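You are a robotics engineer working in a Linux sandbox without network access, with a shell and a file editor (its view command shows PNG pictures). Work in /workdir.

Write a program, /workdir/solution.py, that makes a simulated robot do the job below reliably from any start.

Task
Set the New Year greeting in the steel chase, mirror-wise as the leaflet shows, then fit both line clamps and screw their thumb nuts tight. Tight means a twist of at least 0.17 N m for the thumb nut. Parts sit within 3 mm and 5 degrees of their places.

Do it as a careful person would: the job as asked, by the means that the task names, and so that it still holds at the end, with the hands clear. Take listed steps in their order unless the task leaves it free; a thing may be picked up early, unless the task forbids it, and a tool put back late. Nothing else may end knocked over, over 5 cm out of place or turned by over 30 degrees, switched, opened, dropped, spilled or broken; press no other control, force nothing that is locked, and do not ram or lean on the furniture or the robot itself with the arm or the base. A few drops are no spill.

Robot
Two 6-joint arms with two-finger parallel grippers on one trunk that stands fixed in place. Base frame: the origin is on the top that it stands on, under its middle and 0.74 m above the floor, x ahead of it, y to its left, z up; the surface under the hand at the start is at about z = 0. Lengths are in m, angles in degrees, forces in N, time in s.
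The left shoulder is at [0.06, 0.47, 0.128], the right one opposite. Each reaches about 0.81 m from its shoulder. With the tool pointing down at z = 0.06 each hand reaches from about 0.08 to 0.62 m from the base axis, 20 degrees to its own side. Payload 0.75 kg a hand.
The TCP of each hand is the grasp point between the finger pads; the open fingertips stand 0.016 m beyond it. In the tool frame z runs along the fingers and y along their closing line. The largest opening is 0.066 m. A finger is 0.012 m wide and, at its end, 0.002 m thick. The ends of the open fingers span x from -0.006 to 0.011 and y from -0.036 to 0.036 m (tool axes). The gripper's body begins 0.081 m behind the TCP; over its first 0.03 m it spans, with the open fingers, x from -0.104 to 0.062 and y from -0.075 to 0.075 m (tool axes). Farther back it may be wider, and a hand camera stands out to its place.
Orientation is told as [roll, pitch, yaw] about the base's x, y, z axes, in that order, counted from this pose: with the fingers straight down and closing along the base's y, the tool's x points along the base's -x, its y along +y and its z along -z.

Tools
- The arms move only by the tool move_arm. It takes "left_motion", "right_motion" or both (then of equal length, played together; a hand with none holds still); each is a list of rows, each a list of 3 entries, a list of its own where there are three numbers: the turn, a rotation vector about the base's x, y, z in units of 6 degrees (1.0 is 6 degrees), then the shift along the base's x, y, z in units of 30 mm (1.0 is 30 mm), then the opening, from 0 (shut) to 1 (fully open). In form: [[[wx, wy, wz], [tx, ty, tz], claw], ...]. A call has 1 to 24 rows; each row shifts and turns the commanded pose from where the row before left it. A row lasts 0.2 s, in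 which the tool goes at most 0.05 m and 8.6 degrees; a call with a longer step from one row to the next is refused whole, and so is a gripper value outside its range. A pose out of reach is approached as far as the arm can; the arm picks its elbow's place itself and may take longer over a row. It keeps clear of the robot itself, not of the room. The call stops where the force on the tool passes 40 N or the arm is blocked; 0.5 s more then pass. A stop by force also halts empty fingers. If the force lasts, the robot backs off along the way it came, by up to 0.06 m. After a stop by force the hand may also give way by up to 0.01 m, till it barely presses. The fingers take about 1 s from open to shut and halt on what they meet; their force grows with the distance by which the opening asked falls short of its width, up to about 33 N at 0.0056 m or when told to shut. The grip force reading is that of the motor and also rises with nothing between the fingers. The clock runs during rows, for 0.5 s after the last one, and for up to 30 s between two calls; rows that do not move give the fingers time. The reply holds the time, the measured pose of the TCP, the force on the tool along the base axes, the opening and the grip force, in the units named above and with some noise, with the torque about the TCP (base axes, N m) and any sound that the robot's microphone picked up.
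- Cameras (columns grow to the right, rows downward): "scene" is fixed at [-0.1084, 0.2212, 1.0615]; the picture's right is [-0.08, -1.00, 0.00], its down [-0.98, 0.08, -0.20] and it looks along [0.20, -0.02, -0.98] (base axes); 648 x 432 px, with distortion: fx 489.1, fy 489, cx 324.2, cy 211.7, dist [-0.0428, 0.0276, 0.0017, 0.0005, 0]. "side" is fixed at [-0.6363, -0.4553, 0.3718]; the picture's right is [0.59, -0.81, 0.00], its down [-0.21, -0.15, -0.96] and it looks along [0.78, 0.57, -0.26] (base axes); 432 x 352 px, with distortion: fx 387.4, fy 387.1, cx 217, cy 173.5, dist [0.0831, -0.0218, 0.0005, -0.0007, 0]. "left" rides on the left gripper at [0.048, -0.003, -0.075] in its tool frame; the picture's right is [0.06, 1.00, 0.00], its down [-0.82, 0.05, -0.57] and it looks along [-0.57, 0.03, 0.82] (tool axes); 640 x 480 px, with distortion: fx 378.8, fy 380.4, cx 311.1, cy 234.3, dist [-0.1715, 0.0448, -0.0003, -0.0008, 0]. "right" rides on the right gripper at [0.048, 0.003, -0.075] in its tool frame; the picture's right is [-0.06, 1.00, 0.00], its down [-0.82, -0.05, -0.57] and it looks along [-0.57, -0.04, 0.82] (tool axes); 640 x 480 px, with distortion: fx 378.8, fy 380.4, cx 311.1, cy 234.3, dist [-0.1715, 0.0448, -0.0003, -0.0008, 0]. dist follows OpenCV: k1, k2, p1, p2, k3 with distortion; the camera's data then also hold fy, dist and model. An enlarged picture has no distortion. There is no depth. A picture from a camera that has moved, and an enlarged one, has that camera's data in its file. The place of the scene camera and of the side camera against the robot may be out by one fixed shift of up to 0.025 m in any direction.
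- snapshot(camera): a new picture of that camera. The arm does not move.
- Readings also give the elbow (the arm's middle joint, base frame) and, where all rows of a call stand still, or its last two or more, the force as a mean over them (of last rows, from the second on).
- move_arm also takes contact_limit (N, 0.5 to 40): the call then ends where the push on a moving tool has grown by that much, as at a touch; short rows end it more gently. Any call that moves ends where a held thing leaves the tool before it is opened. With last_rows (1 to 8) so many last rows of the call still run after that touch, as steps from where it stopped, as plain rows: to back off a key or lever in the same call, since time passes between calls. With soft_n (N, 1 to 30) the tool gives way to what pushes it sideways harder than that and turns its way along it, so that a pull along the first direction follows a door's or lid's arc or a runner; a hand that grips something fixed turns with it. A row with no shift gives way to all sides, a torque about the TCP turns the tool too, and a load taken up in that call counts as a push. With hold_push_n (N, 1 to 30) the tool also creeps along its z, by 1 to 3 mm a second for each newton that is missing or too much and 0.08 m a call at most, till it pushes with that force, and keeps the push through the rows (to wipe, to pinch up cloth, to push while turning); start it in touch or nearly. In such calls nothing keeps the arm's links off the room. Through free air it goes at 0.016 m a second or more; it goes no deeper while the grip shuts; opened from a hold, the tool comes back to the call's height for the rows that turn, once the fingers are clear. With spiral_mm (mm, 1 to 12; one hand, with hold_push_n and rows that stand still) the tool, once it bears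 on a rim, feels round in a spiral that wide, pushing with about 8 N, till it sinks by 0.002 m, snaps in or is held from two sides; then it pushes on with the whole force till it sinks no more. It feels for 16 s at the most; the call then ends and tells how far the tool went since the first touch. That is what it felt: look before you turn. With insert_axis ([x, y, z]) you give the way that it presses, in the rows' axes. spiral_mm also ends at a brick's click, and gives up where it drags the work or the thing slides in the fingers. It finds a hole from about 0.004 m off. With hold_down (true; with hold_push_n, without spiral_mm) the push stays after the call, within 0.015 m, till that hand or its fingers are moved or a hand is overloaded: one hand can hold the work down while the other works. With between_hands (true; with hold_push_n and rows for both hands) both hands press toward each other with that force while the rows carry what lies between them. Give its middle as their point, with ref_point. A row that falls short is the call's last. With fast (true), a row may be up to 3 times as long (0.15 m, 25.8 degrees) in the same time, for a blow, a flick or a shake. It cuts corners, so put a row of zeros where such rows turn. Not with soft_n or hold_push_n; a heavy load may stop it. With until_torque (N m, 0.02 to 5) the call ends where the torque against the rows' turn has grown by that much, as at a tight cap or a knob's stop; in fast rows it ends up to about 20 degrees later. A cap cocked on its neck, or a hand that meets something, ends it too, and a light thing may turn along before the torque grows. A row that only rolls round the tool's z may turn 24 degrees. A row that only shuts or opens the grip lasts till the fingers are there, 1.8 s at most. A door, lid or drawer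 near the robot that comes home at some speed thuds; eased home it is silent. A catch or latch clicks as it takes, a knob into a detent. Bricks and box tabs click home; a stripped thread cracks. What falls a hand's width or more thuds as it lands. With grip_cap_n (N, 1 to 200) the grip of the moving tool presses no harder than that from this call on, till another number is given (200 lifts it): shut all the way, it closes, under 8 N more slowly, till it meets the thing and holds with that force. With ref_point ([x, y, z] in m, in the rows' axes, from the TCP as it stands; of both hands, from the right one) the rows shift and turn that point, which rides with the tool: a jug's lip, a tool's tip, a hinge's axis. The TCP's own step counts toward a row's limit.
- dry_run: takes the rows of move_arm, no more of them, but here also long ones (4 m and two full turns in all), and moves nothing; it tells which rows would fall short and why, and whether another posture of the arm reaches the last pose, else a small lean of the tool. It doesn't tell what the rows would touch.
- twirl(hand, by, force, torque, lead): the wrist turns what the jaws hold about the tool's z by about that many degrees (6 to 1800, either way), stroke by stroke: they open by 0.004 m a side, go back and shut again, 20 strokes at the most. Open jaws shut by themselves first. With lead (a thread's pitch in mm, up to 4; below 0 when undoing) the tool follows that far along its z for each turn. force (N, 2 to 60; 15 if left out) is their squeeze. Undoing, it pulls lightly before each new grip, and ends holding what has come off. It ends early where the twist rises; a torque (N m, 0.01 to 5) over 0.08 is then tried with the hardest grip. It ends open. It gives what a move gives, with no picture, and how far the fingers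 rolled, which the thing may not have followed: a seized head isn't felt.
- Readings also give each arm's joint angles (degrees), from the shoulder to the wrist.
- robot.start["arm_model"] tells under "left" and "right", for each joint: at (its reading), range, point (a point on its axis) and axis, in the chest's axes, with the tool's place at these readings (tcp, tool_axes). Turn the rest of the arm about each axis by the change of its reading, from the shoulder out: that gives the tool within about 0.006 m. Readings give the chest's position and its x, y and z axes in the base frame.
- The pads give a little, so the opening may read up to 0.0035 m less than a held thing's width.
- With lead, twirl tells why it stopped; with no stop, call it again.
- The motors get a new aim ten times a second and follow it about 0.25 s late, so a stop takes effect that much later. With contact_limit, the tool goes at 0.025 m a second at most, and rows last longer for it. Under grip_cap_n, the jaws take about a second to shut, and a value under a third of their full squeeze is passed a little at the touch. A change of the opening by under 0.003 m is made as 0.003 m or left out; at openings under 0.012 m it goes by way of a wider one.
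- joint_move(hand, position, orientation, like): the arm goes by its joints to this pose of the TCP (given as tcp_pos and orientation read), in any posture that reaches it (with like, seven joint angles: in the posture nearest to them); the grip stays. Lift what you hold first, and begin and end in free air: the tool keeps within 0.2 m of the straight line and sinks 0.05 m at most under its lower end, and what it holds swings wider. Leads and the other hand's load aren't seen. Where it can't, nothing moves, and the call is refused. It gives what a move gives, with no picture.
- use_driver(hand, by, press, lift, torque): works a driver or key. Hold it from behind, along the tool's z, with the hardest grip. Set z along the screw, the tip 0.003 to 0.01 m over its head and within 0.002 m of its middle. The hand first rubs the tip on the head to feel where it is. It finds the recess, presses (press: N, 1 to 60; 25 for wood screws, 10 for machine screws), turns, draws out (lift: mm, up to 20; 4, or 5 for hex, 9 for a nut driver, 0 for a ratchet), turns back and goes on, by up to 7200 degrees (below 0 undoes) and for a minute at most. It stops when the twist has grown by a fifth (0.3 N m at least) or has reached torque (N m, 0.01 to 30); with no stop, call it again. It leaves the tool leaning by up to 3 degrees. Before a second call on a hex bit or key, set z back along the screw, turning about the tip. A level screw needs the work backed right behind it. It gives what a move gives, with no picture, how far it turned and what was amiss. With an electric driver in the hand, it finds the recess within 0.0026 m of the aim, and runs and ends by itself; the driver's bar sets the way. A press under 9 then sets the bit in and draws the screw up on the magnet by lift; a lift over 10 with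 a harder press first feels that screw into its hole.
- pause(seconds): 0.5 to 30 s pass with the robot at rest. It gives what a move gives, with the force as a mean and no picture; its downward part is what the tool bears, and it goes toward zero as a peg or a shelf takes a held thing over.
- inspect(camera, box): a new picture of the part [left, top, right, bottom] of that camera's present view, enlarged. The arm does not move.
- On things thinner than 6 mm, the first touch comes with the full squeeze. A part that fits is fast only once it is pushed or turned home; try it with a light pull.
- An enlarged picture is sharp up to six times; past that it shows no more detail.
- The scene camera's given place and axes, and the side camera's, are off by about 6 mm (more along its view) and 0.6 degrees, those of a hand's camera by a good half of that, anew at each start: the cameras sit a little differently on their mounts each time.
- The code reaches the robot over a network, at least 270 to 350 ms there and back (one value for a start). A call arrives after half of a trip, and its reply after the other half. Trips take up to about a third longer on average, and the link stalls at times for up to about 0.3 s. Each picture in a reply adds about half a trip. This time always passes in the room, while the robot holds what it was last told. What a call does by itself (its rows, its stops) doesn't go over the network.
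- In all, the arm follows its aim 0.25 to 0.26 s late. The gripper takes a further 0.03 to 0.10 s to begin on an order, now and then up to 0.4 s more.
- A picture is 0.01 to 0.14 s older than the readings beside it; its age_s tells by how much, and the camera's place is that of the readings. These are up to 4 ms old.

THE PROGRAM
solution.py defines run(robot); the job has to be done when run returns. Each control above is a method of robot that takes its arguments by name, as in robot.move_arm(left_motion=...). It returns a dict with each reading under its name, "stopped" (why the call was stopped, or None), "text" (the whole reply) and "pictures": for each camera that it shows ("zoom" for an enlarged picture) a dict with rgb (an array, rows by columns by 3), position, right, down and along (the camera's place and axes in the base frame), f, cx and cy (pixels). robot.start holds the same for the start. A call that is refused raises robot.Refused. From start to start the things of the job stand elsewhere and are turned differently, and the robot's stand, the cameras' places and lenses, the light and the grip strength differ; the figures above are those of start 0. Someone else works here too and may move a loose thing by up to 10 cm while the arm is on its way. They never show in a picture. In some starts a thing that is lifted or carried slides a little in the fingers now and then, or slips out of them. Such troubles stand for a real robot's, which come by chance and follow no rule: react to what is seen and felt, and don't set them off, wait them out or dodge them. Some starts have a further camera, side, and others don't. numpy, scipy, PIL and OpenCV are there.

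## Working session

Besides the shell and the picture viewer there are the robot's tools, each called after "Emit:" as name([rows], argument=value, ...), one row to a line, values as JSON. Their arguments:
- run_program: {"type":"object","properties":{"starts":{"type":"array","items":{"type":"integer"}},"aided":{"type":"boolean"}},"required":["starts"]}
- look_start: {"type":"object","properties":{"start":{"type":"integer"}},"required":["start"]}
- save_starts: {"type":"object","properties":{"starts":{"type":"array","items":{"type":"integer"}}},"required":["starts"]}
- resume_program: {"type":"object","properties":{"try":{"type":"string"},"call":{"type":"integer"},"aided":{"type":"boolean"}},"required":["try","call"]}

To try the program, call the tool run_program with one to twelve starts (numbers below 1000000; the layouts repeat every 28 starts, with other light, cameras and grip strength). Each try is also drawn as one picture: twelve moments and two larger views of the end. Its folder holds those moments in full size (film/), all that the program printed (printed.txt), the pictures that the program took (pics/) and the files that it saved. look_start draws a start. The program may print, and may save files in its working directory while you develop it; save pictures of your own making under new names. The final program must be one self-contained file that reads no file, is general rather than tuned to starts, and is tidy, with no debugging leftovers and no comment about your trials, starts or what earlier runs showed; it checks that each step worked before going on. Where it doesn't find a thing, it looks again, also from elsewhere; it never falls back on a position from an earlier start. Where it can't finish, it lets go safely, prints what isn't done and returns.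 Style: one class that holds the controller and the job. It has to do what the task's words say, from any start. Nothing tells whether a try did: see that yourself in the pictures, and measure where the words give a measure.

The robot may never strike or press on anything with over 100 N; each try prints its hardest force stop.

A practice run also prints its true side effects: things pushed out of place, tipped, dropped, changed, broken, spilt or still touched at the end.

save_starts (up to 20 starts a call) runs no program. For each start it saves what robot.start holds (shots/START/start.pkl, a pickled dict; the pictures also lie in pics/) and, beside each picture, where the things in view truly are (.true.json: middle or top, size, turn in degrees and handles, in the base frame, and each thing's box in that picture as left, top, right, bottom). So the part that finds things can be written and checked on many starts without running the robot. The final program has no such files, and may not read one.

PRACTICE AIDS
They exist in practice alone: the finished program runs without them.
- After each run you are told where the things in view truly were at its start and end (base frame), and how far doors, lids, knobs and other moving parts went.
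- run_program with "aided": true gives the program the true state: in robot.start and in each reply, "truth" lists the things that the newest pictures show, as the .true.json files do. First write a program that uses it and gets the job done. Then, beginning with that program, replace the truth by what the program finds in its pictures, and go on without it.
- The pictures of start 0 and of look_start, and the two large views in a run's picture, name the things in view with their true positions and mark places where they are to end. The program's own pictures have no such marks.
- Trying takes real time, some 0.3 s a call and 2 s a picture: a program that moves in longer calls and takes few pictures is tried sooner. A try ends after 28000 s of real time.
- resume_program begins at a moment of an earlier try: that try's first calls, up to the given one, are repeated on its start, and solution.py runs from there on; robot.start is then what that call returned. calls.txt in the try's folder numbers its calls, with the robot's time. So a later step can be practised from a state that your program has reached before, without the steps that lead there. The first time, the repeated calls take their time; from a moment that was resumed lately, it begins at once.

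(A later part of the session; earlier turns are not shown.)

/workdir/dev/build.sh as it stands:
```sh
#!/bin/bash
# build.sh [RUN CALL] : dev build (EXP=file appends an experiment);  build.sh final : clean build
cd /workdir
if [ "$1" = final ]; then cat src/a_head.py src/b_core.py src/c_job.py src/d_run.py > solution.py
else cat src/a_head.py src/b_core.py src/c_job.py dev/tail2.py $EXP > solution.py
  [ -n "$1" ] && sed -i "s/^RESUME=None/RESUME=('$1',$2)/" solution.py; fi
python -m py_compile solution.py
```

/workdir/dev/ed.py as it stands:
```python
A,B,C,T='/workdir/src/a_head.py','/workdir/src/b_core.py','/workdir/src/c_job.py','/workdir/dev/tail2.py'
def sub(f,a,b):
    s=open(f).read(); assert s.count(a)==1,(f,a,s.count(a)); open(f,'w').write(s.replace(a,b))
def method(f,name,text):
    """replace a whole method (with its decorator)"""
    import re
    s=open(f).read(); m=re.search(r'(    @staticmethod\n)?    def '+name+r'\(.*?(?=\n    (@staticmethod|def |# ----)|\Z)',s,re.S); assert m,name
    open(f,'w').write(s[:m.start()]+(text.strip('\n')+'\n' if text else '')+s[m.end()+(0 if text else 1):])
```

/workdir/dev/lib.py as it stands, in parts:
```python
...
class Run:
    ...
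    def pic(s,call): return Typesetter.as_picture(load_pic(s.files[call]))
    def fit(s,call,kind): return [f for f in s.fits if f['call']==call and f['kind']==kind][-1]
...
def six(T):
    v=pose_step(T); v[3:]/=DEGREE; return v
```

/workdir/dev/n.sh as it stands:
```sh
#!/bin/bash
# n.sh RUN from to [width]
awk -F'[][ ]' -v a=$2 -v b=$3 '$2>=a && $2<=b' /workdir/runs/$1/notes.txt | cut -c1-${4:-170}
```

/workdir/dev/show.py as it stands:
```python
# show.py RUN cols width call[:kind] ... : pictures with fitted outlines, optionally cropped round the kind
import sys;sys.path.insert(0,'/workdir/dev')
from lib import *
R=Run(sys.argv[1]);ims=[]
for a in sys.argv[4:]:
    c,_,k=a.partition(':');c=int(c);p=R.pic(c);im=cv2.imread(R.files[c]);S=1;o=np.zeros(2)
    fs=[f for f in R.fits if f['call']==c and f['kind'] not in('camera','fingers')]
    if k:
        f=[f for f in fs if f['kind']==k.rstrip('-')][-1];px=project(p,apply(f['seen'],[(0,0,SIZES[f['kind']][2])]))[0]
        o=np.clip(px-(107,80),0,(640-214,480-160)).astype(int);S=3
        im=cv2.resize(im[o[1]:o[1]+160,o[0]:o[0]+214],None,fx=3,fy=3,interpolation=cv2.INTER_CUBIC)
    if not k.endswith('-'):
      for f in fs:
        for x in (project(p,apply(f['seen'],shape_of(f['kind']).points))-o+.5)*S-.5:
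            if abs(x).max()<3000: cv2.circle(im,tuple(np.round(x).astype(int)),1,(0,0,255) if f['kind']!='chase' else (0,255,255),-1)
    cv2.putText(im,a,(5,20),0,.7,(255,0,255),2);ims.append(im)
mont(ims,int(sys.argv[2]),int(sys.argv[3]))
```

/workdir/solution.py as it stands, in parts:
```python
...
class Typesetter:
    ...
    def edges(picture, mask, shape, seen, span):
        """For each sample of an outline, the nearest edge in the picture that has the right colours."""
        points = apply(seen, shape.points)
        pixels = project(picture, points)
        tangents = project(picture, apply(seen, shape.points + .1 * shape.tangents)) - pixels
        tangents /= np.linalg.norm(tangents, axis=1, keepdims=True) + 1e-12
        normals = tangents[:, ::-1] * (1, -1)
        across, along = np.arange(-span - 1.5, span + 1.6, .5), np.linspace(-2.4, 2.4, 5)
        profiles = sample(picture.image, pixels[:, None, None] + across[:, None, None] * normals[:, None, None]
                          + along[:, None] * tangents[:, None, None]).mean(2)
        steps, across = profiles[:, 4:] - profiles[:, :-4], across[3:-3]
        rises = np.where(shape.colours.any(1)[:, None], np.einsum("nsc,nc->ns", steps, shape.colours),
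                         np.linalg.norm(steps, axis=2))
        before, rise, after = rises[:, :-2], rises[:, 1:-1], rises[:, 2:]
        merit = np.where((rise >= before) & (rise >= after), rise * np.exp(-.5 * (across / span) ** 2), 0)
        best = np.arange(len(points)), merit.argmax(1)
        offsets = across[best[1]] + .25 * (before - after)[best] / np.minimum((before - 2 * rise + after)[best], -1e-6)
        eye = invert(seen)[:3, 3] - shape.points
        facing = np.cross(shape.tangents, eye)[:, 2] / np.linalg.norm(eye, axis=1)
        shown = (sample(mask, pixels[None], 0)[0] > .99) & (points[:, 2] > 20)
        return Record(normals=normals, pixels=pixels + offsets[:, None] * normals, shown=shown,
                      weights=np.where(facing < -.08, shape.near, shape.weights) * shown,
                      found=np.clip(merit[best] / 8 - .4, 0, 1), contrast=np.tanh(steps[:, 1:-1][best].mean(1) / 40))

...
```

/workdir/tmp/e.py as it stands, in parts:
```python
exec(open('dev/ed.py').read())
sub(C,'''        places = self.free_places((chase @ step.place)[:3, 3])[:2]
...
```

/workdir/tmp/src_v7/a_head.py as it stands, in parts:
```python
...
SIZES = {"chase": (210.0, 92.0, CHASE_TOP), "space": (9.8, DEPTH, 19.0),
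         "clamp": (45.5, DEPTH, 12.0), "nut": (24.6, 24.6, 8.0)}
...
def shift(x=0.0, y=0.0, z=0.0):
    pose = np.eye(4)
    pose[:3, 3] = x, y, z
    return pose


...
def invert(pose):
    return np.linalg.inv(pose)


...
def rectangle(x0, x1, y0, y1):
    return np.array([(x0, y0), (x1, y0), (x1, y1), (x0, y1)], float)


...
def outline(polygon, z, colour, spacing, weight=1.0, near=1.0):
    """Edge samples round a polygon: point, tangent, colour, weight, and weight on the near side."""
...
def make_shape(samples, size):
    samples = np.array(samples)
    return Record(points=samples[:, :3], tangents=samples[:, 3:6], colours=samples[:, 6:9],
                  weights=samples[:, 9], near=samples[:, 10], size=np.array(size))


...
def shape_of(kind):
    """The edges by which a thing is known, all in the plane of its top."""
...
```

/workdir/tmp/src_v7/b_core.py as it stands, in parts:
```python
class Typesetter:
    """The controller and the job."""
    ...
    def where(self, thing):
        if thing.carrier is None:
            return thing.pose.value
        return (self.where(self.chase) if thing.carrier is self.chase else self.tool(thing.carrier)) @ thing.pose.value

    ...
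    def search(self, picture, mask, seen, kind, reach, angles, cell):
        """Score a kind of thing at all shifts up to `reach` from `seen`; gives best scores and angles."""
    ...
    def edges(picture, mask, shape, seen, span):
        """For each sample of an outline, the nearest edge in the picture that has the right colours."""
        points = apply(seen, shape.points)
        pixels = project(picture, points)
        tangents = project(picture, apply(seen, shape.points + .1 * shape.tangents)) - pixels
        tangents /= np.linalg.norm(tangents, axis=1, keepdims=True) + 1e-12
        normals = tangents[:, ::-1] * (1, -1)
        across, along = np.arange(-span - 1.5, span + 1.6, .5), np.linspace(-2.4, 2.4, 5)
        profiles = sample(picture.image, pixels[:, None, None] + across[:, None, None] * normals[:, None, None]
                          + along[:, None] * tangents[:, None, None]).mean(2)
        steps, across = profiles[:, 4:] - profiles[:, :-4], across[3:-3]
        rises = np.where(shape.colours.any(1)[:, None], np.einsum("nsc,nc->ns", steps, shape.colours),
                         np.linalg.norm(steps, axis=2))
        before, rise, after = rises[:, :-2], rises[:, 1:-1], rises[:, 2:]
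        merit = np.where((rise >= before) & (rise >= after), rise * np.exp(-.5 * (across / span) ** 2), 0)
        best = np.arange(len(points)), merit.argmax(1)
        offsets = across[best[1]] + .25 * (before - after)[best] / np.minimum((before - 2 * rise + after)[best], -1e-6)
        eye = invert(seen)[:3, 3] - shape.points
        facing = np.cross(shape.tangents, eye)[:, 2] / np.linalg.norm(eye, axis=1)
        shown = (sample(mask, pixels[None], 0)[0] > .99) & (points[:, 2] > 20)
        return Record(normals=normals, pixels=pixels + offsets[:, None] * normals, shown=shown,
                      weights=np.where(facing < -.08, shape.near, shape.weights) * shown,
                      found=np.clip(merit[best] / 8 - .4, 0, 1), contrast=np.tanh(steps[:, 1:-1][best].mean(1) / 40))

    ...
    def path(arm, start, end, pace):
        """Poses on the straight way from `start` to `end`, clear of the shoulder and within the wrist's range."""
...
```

Emit:
resume_program(try="039_start1024", call=344, aided=true)

```text
start 1024: the program ran to its end; ended at 1520 s after 745 calls; force stops 0; side effects: none; picture: runs/040_start1024/film.png
truly, at the start (base frame, m): steel type chase middle [0.255, 0.012, 0.015], turned -93.0 degrees; blank spacer middle [0.263, -0.174, 0.017], turned -84.0 degrees; letter h type middle [0.368, 0.337, 0.019], turned -109.0 degrees; letter a type middle [0.256, 0.321, 0.019], turned -109.0 degrees; letter p type middle [0.213, -0.179, 0.019], turned -84.0 degrees; letter p type middle [0.226, 0.387, 0.019], turned -109.0 degrees; letter y type middle [0.286, 0.256, 0.019], turned -109.0 degrees; blank spacer middle [0.192, 0.289, 0.017], turned -109.0 degrees; line clamp middle [0.343, 0.266, 0.013], turned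 -109.0 degrees; star type middle [0.219, -0.231, 0.019], turned -84.0 degrees; figure two type middle [0.268, -0.226, 0.019], turned -84.0 degrees; figure nought type middle [0.174, -0.288, 0.019], turned -84.0 degrees; figure two type middle [0.209, 0.338, 0.019], turned -109.0 degrees; figure seven type middle [0.164, -0.184, 0.019], turned -84.0 degrees; star type middle [0.273, 0.37, 0.019], turned -109.0 degrees; line clamp middle [0.316, -0.197, 0.013], turned -84.0 degrees
truly, at the end (base frame, m): steel type chase middle [0.255, 0.012, 0.015], turned -93.0 degrees; blank spacer middle [0.273, -0.035, 0.018], turned 87.0 degrees; letter h type middle [0.274, -0.022, 0.02], turned -93.0 degrees; letter a type middle [0.275, -0.005, 0.02], turned -93.0 degrees; letter p type middle [0.277, 0.026, 0.02], turned -94.0 degrees; letter p type middle [0.276, 0.011, 0.02], turned -93.0 degrees; letter y type middle [0.277, 0.041, 0.02], turned -94.0 degrees; blank spacer middle [0.278, 0.056, 0.018], turned -93.0 degrees; line clamp middle [0.28, 0.084, 0.014], turned 87.0 degrees; star type middle [0.232, -0.025, 0.02], turned -93.0 degrees; figure two type middle [0.233, -0.006, 0.02], turned -93.0 degrees; figure nought type middle [0.234, 0.007, 0.02], turned -93.0 degrees; figure two type middle [0.234, 0.021, 0.02], turned -93.0 degrees; figure seven type middle [0.235, 0.035, 0.02], turned -93.0 degrees; star type middle [0.236, 0.052, 0.02], turned -93.0 degrees; line clamp middle [0.23, -0.06, 0.014], turned -93.0 degrees
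The greeting is set, both clamps are fitted and both nuts are tight.
worst [  1.3 180.  180. ]
cpu 52 setbacks 4 ['403:the H has been moved', '723:the clamp has been moved']
```

```bash
cd /workdir; grep -n "TRUTH" runs/040_start1024/notes.txt | cut -c1-300; python dev/show.py 039_start1034 2 640 605 651 611 680
```

```text
422:[1089 1520s] TRUTH space:0.8/180/180 H:0.9/0/0 A:1.2/0/0 P:1.3/0/0 P:0.8/1/0 Y:1.3/1/0 space:1.0/0/0 star:0.7/0/0 7:0.8/0/0 2:0.7/0/0 0:0.6/0/0 2:1.0/0/0 star:0.6/0/0 clamp:0.5/0/0 clamp:0.5/0/0
```

View /workdir/tmp/m.png

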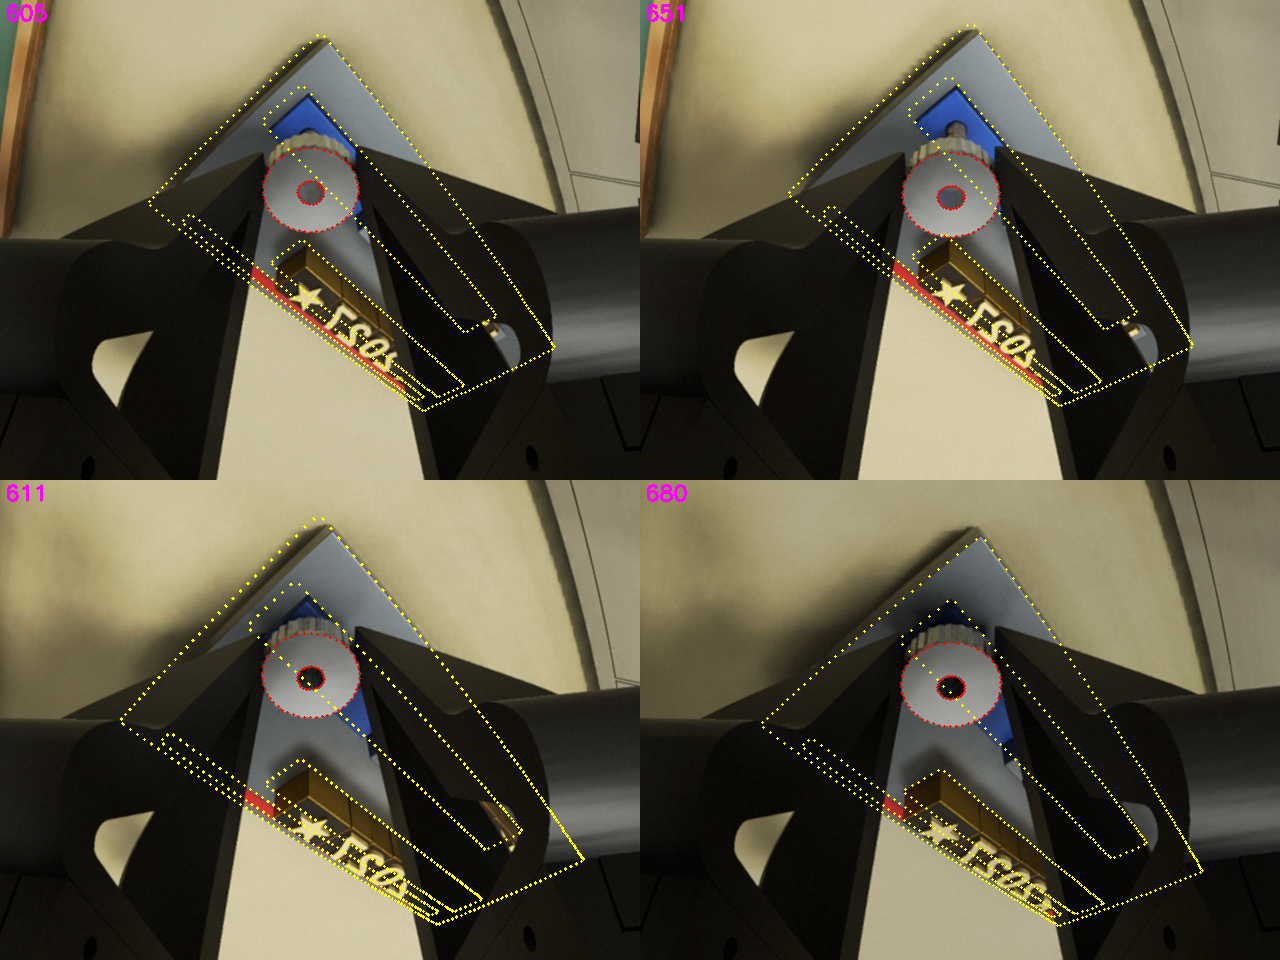

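```bash
cd /workdir; cat dev/lib.py; python - <<'E'
import glob,re,collections
import numpy as np
n=0;bad=collections.defaultdict(list)
for f in sorted(glob.glob('runs/0[23][0-9]_*/notes.txt')):
    r=f.split('/')[1]
    if int(r[:3])<29: continue
    for l in open(f):
        m=re.match(r'\[(\d+) .*track chase\s+(OK|FAIL) sh (\S+) vis (\S+) like \S+ surp (\S+) \[(.*)\]',l)
        if m:
            n+=1
            st=np.array(m[6].replace('-',' -').split(),float)
            if m[2]=='FAIL' or float(m[5])>2.4: bad[r].append(f"{m[1]}:{m[2][0]}/{m[3]}/{m[5]}/{st[0]:.1f},{st[1]:.1f}")
print(n,sum(map(len,bad.values())))
for r,v in bad.items(): print(r,len(v),' '.join(v[:7]))
E
```

```text
import sys,pickle,json,glob,os,numpy as np,cv2
exec(open('/workdir/src/a_head.py').read()+open('/workdir/src/b_core.py').read()+open('/workdir/src/c_job.py').read())
np.set_printoptions(precision=2,suppress=True,linewidth=220)
sys.path.insert(0,'/workdir/dev')
from mont import mont
def load_pic(f):
    d=json.load(open(f[:-4]+'.json')); d['rgb']=cv2.imread(f)[...,::-1].copy(); return d
class Run:
    def __init__(s,name):
        s.d='/workdir/runs/'+name; s.L=pickle.load(open(s.d+'/log.pkl','rb')); s.log=s.L['log']; s.fits=s.L['fits']
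        if 'pics' in s.L:
            mine=sorted(glob.glob(s.d+'/pics/*.png'),key=lambda f:int(os.path.basename(f).split('_')[0]));s.files=dict(zip(s.L['pics'],mine[len(mine)-len(s.L['pics']):]));return
        mine=sorted(glob.glob(s.d+'/pics/*.png'),key=lambda f:int(os.path.basename(f).split('_')[0]))
        files=(s.L.get('files') or []);n=sum(l[0]=='snapshot' for l in s.log)-len(files);files=files+mine[len(mine)-n:]
        s.files=dict(zip([i+1 for i,l in enumerate(s.log) if l[0] in('snapshot','inspect')],files))
    def pic(s,call): return Typesetter.as_picture(load_pic(s.files[call]))
    def fit(s,call,kind): return [f for f in s.fits if f['call']==call and f['kind']==kind][-1]
def flat(pic,plane,half,cell):
    im,_=Typesetter.overhead(pic,pic.clear,plane,int(half/cell),cell); return np.clip(im,0,255).astype(np.uint8)[...,::-1].copy()
def six(T):
    v=pose_step(T); v[3:]/=DEGREE; return v
4472 58
029_start10 1 24:O/1.00/3.5/6.0,7.3
029_start20 1 17:O/0.97/2.5/1.7,1.3
029_start21 2 24:O/0.97/5.3/-3.5,21.0 28:O/0.97/2.6/-1.0,0.6
029_start3 1 26:O/0.99/3.1/-5.6,4.5
029_start37 1 24:O/0.99/2.7/3.6,12.7
029_start38 2 9:O/1.00/2.5/8.4,2.1 24:O/0.99/4.2/-0.7,16.1
032_start12 1 24:O/0.99/2.7/-10.3,-17.8
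032_start14 1 24:O/0.98/3.0/2.4,-19.7
032_start2 1 24:O/1.00/3.6/8.3,3.7
032_start7 1 24:O/0.98/3.4/2.8,7.3
032_start8 1 24:O/0.99/2.5/-4.2,-5.1
033_start24 1 13:O/0.98/2.5/-0.4,0.9
033_start27 2 24:O/0.98/3.3/-16.2,14.1 32:O/0.97/2.7/-1.2,-0.9
033_start40 3 13:O/0.99/3.0/-0.9,2.1 17:O/0.97/3.8/3.5,1.1 24:O/0.99/2.8/-11.8,-17.4
034_start1001 1 24:O/0.98/3.1/1.1,16.6
034_start1004 1 13:O/0.99/2.5/0.5,0.7
034_start1006 2 500:F/0.57/0.4/0.1,0.2 500:F/0.32/0.3/-4.3,0.3
034_start1007 1 24:O/1.00/3.6/4.5,18.8
034_start1010 3 13:O/0.99/3.2/-1.3,-3.3 17:O/0.97/2.6/-1.0,-1.9 24:O/0.98/3.2/7.1,1.8
034_start1011 1 24:O/0.98/2.6/-5.0,5.9
037_start1012 1 24:O/0.99/2.8/2.3,12.0
037_start1014 1 26:O/0.99/3.0/4.5,10.1
037_start1015 1 24:O/0.99/3.4/3.8,2.3
037_start1016 1 17:O/0.99/2.6/1.4,1.9
037_start1017 1 24:O/0.97/2.5/-2.6,18.6
037_start1018 2 9:O/0.98/2.6/-3.3,2.5 24:O/0.94/4.5/-0.9,20.3
037_start1020 4 17:O/0.98/3.0/1.8,1.6 24:O/0.96/3.1/-10.4,-21.9 28:O/0.98/3.0/1.8,-0.7 32:O/0.94/2.8/1.1,-1.9
037_start1021 1 24:O/0.97/2.9/0.6,3.2
037_start1022 1 24:O/0.99/2.9/3.4,-19.1
039_start1025 1 24:O/1.00/2.6/3.5,4.3
039_start1028 1 668:O/0.97/7.4/-3.6,-2.1
039_start1029 1 24:O/0.97/3.2/1.9,16.2
039_start1030 1 831:O/0.97/2.9/1.1,-1.4
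039_start1034 12 605:O/0.71/2.8/-3.0,0.1 611:F/0.26/0.9/-0.7,0.2 611:F/0.29/0.0/-0.9,0.3 620:F/0.70/10.1/-8.7,1.5 628:F/0.36/1.4/1.6,34.6 651:O/0.70/4.1/-3.9,0.5 657:F/0.26/0.6/-0.2,0.5
039_start1035 1 24:O/1.00/3.8/5.6,20.1
```

```bash
cd /workdir; df -h . | tail -1; cat > dev/chasefit.py <<'E'
import sys;sys.path.insert(0,'/workdir/dev')
from lib import *
job=Typesetter.__new__(Typesetter)
base=shape_of('chase')
def with_foot(w):
    rim=rectangle(-105,105,-46,46)
    S=np.array(outline(rim,0,'dark',3));S[:,9]=0;S[:,10]=w
    B=np.c_[base.points,base.tangents,base.colours,base.weights,base.near]
    return make_shape(np.r_[B,S],SIZES['chase'])
shapes={'base':base,'foot.5':with_foot(.5),'foot1':with_foot(1)}
rng=np.random.default_rng(0);res={k:[] for k in shapes};tags=[]
for name in sys.argv[2:]:
    R=Run(name)
    F=[f for f in R.fits if f['kind']=='chase' and f['call'] in R.files and f['call']>40]
    for f in F[::int(sys.argv[1])]:
        p=R.pic(f['call']);m=cv2.imdecode(f['mask'],0).astype(np.float32)/255
        offs=[np.eye(4)]+[shift(*rng.choice([-3,3],2),0) for _ in range(2)]
        for k,sh in shapes.items():
            G=[job.fit(p,m,sh,f['start']@o,f['expected'],f['cov'],f['spans']) for o in offs]
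            res[k].append([np.r_[six(invert(f['seen'])@g.seen),g.share,g.surprise] for g in G])
        tags.append((name,f['call']))
pickle.dump((res,tags),open('tmp/chasefit.pkl','wb'))
for k,v in res.items():
    v=np.array(v);d=np.linalg.norm(v[...,:2],axis=2)
    print(k,len(v),'dxy med/95/max',np.percentile(d[:,0],[50,95,100]),'dz mean/sd',v[:,0,2].mean().round(2),v[:,0,2].std().round(2),'share 1/5/50',np.percentile(v[:,0,6],[1,5,50]),'surp',np.percentile(v[:,0,7],[50,95]),'perturbed off>1:',int((np.linalg.norm(v[:,1:,:2]-v[:,:1,:2],axis=2)>1).sum()))
    print('  ',[(tags[i][0][-4:],tags[i][1],v[i,0,0].round(1).item(),v[i,0,1].round(1).item(),v[i,0,6].round(2).item()) for i in np.flatnonzero(d[:,0]>.6)][:14])
E
time python dev/chasefit.py 1 039_start1034; time python dev/chasefit.py 3 $(cd runs; ls -d 037_* 039_start102*)
```

```text
/dev/vda        252G  8.6G   73G  11% /
base 69 dxy med/95/max [0. 0. 0.] dz mean/sd 0.0 0.0 share 1/5/50 [0.26 0.32 0.9 ] surp [0.54 3.58] perturbed off>1: 24
   []
foot.5 69 dxy med/95/max [0.   0.95 5.83] dz mean/sd -0.03 0.28 share 1/5/50 [0.24 0.33 0.85] surp [0.55 3.89] perturbed off>1: 35
   [('1034', 620, 5.8, -0.7, 0.67), ('1034', 628, -3.0, 0.0, 0.25), ('1034', 657, 1.4, 0.0, 0.33), ('1034', 674, -2.0, 0.1, 0.64)]
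foot1 69 dxy med/95/max [0.   2.56 5.13] dz mean/sd 0.01 0.3 share 1/5/50 [0.24 0.33 0.82] surp [0.6 4.2] perturbed off>1: 40
   [('1034', 616, -2.9, 0.6, 0.65), ('1034', 620, 5.1, -0.6, 0.7), ('1034', 628, -2.9, 0.0, 0.27), ('1034', 647, -0.4, -0.5, 0.99), ('1034', 657, 1.4, 0.0, 0.33), ('1034', 662, -2.9, 0.5, 0.68), ('1034', 674, -2.0, 0.0, 0.61)]
base 376 dxy med/95/max [0. 0. 0.] dz mean/sd 0.0 0.0 share 1/5/50 [0.71 0.84 0.97] surp [0.6  1.26] perturbed off>1: 23
   []
foot.5 376 dxy med/95/max [0.   0.05 1.2 ] dz mean/sd 0.01 0.03 share 1/5/50 [0.71 0.82 0.96] surp [0.61 1.3 ] perturbed off>1: 46
   [('1027', 607, -1.2, -0.1, 0.73)]
foot1 376 dxy med/95/max [0.   0.18 1.4 ] dz mean/sd 0.01 0.07 share 1/5/50 [0.69 0.77 0.96] surp [0.61 1.43] perturbed off>1: 54
   [('1020', 393, -1.2, -0.1, 0.71), ('1027', 607, -1.4, -0.1, 0.7), ('1027', 678, -1.4, 0.0, 0.82)]
real	0m27.358s
user	0m26.300s
sys	0m1.165s

real	2m19.572s
user	2m17.577s
sys	0m4.672s
```

```bash
cd /workdir; cat > dev/chasefit.py <<'E'
import sys;sys.path.insert(0,'/workdir/dev')
from lib import *
import textwrap,re
src=open('/workdir/tmp/src_v7/b_core.py').read()
body=textwrap.dedent(re.search(r'    def edges\(.*?(?=\n    def )',src,re.S)[0])
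def variant(extra):
    g=dict(globals());exec(body.replace("    before, rise, after =",extra+"\n    before, rise, after ="),g)
    j=Typesetter.__new__(Typesetter);j.edges=g['edges'];return j
jobs={'base':variant(''),
'cross':variant('''    hue=shape.colours.any(1)&(np.abs(shape.colours.sum(1))<.1)
    t=np.einsum("nsc,nc->ns",profiles,shape.colours);l=profiles.sum(2)
    rises=np.where(hue[:,None],(t[:,4:]*l[:,:-4]-t[:,:-4]*l[:,4:])/(l.mean(1,keepdims=True)+1),rises)'''),
'min':variant('''    hue=shape.colours.any(1)&(np.abs(shape.colours.sum(1))<.1)
    t=np.einsum("nsc,nc->ns",profiles,shape.colours)/(profiles.mean(2)+5)
    rises=np.where(hue[:,None],np.minimum(rises,200*(t[:,4:]-t[:,:-4])),rises)'''),
}
KIND=sys.argv[1];sh=shape_of(KIND)
rng=np.random.default_rng(0);res={k:[] for k in jobs};tags=[]
for name in sys.argv[3:]:
    R=Run(name)
    F=[f for f in R.fits if f['kind']==KIND and f['call'] in R.files]
    for f in F[::int(sys.argv[2])]:
        p=R.pic(f['call']);m=cv2.imdecode(f['mask'],0).astype(np.float32)/255
        offs=[np.eye(4)]+[shift(*rng.choice([-3,3],2)/(1 if KIND=='chase' else 3),0) for _ in range(2)]
        for k,job in jobs.items():
            G=[job.fit(p,m,sh,f['start']@o,f['expected'],f['cov'],f['spans']) for o in offs]
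            res[k].append([np.r_[six(invert(f['seen'])@g.seen),g.share,g.surprise] for g in G])
        tags.append((name,f['call']))
pickle.dump((res,tags),open('tmp/chasefit.pkl','wb'))
for k,v in res.items():
    v=np.array(v);d=np.linalg.norm(v[...,:2],axis=2)
    print(k,len(v),'dxy med/95/max',np.percentile(d[:,0],[50,95,100]),'dz mean/sd',v[:,0,2].mean().round(2),v[:,0,2].std().round(2),'share 1/5/50',np.percentile(v[:,0,6],[1,5,50]),'surp',np.percentile(v[:,0,7],[50,95]),'perturbed off>1:',int((np.linalg.norm(v[:,1:,:2]-v[:,:1,:2],axis=2)>1).sum()))
    print('  ',[(tags[i][0][-4:],tags[i][1],v[i,0,0].round(1).item(),v[i,0,1].round(1).item(),v[i,0,6].round(2).item()) for i in np.flatnonzero(d[:,0]>.6)][:16])
E
(python dev/chasefit.py chase 3 $(cd runs; ls -d 037_* 039_start102*) > tmp/cf2.txt &) ; python dev/chasefit.py chase 1 039_start1034; sleep 170; cat tmp/cf2.txt
```

```text
base 75 dxy med/95/max [0. 0. 0.] dz mean/sd 0.0 0.0 share 1/5/50 [0.26 0.34 0.92] surp [0.55 3.21] perturbed off>1: 22
   []
cross 75 dxy med/95/max [0.2  3.01 8.48] dz mean/sd -0.17 0.4 share 1/5/50 [0.22 0.5  0.87] surp [0.82 1.65] perturbed off>1: 16
   [('1034', 202, -0.8, -0.1, 0.7), ('1034', 208, -0.7, -0.0, 0.73), ('1034', 494, -0.6, -0.0, 0.85), ('1034', 605, 3.9, -0.1, 0.99), ('1034', 607, 1.0, -0.2, 0.69), ('1034', 611, 0.7, -0.1, 0.24), ('1034', 611, -2.4, -0.0, 0.26), ('1034', 620, 8.4, -1.1, 0.89), ('1034', 651, 4.2, -0.1, 0.97), ('1034', 653, 1.2, -0.2, 0.6), ('1034', 657, -2.0, 0.1, 0.22), ('1034', 670, 0.3, -3.3, 1.0), ('1034', 674, 1.9, -0.1, 0.95), ('1034', 676, 2.9, -0.2, 0.65)]
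min 75 dxy med/95/max [0.18 2.54 8.32] dz mean/sd -0.12 0.39 share 1/5/50 [0.23 0.33 0.93] surp [0.78 1.63] perturbed off>1: 19
   [('1034', 202, -0.8, -0.0, 0.75), ('1034', 208, -0.6, 0.0, 0.87), ('1034', 494, -0.7, 0.0, 0.91), ('1034', 605, 3.8, 0.0, 0.96), ('1034', 607, 0.9, 0.0, 0.68), ('1034', 611, 0.7, -0.0, 0.25), ('1034', 611, -2.4, 0.0, 0.25), ('1034', 620, 8.3, -1.1, 0.96), ('1034', 651, 4.1, -0.0, 0.93), ('1034', 653, 0.9, 0.0, 0.65), ('1034', 657, -2.0, 0.3, 0.23), ('1034', 674, 1.8, 0.1, 0.95), ('1034', 676, 2.8, -0.1, 0.69)]
base 412 dxy med/95/max [0. 0. 0.] dz mean/sd 0.0 0.0 share 1/5/50 [0.71 0.85 0.97] surp [0.63 1.58] perturbed off>1: 28
   []
cross 412 dxy med/95/max [0.11 0.57 1.82] dz mean/sd -0.14 0.13 share 1/5/50 [0.71 0.75 0.93] surp [0.78 1.68] perturbed off>1: 31
   [('1014', 351, -1.3, -0.0, 0.91), ('1014', 399, -0.9, -0.0, 0.85), ('1015', 373, -0.9, -0.0, 0.83), ('1016', 183, -1.4, -0.1, 0.76), ('1016', 284, 0.7, -0.0, 0.89), ('1016', 333, 0.8, -0.1, 0.85), ('1016', 355, 0.9, -0.0, 0.89), ('1016', 377, -1.1, -0.0, 0.82), ('1019', 443, 0.7, -0.1, 0.93), ('1025', 100, 0.6, -0.2, 0.9), ('1025', 564, -1.1, -0.0, 0.83), ('1027', 9, -0.7, 0.0, 0.95), ('1027', 582, 0.6, -0.1, 0.88), ('1028', 454, 0.7, -0.0, 0.95), ('1028', 502, -1.8, -0.1, 0.87), ('1028', 524, 0.8, -0.1, 0.9)]
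min 412 dxy med/95/max [0.07 0.55 1.04] dz mean/sd -0.05 0.09 share 1/5/50 [0.71 0.79 0.96] surp [0.77 1.75] perturbed off>1: 24
   [('1016', 183, 0.9, -0.0, 0.78), ('1016', 284, 0.6, -0.0, 0.99), ('1016', 355, 0.8, 0.0, 0.96), ('1016', 377, 0.8, -0.0, 0.94), ('1025', 351, -0.8, 0.0, 0.96), ('1025', 564, 0.7, -0.0, 0.95), ('1027', 9, -1.0, 0.1, 0.97), ('1027', 532, 0.7, -0.0, 1.0), ('1027', 582, 0.7, -0.0, 0.96), ('1028', 502, 0.7, -0.0, 0.96), ('1028', 524, 0.7, -0.0, 0.96), ('1028', 546, 0.8, -0.0, 0.92)]
```

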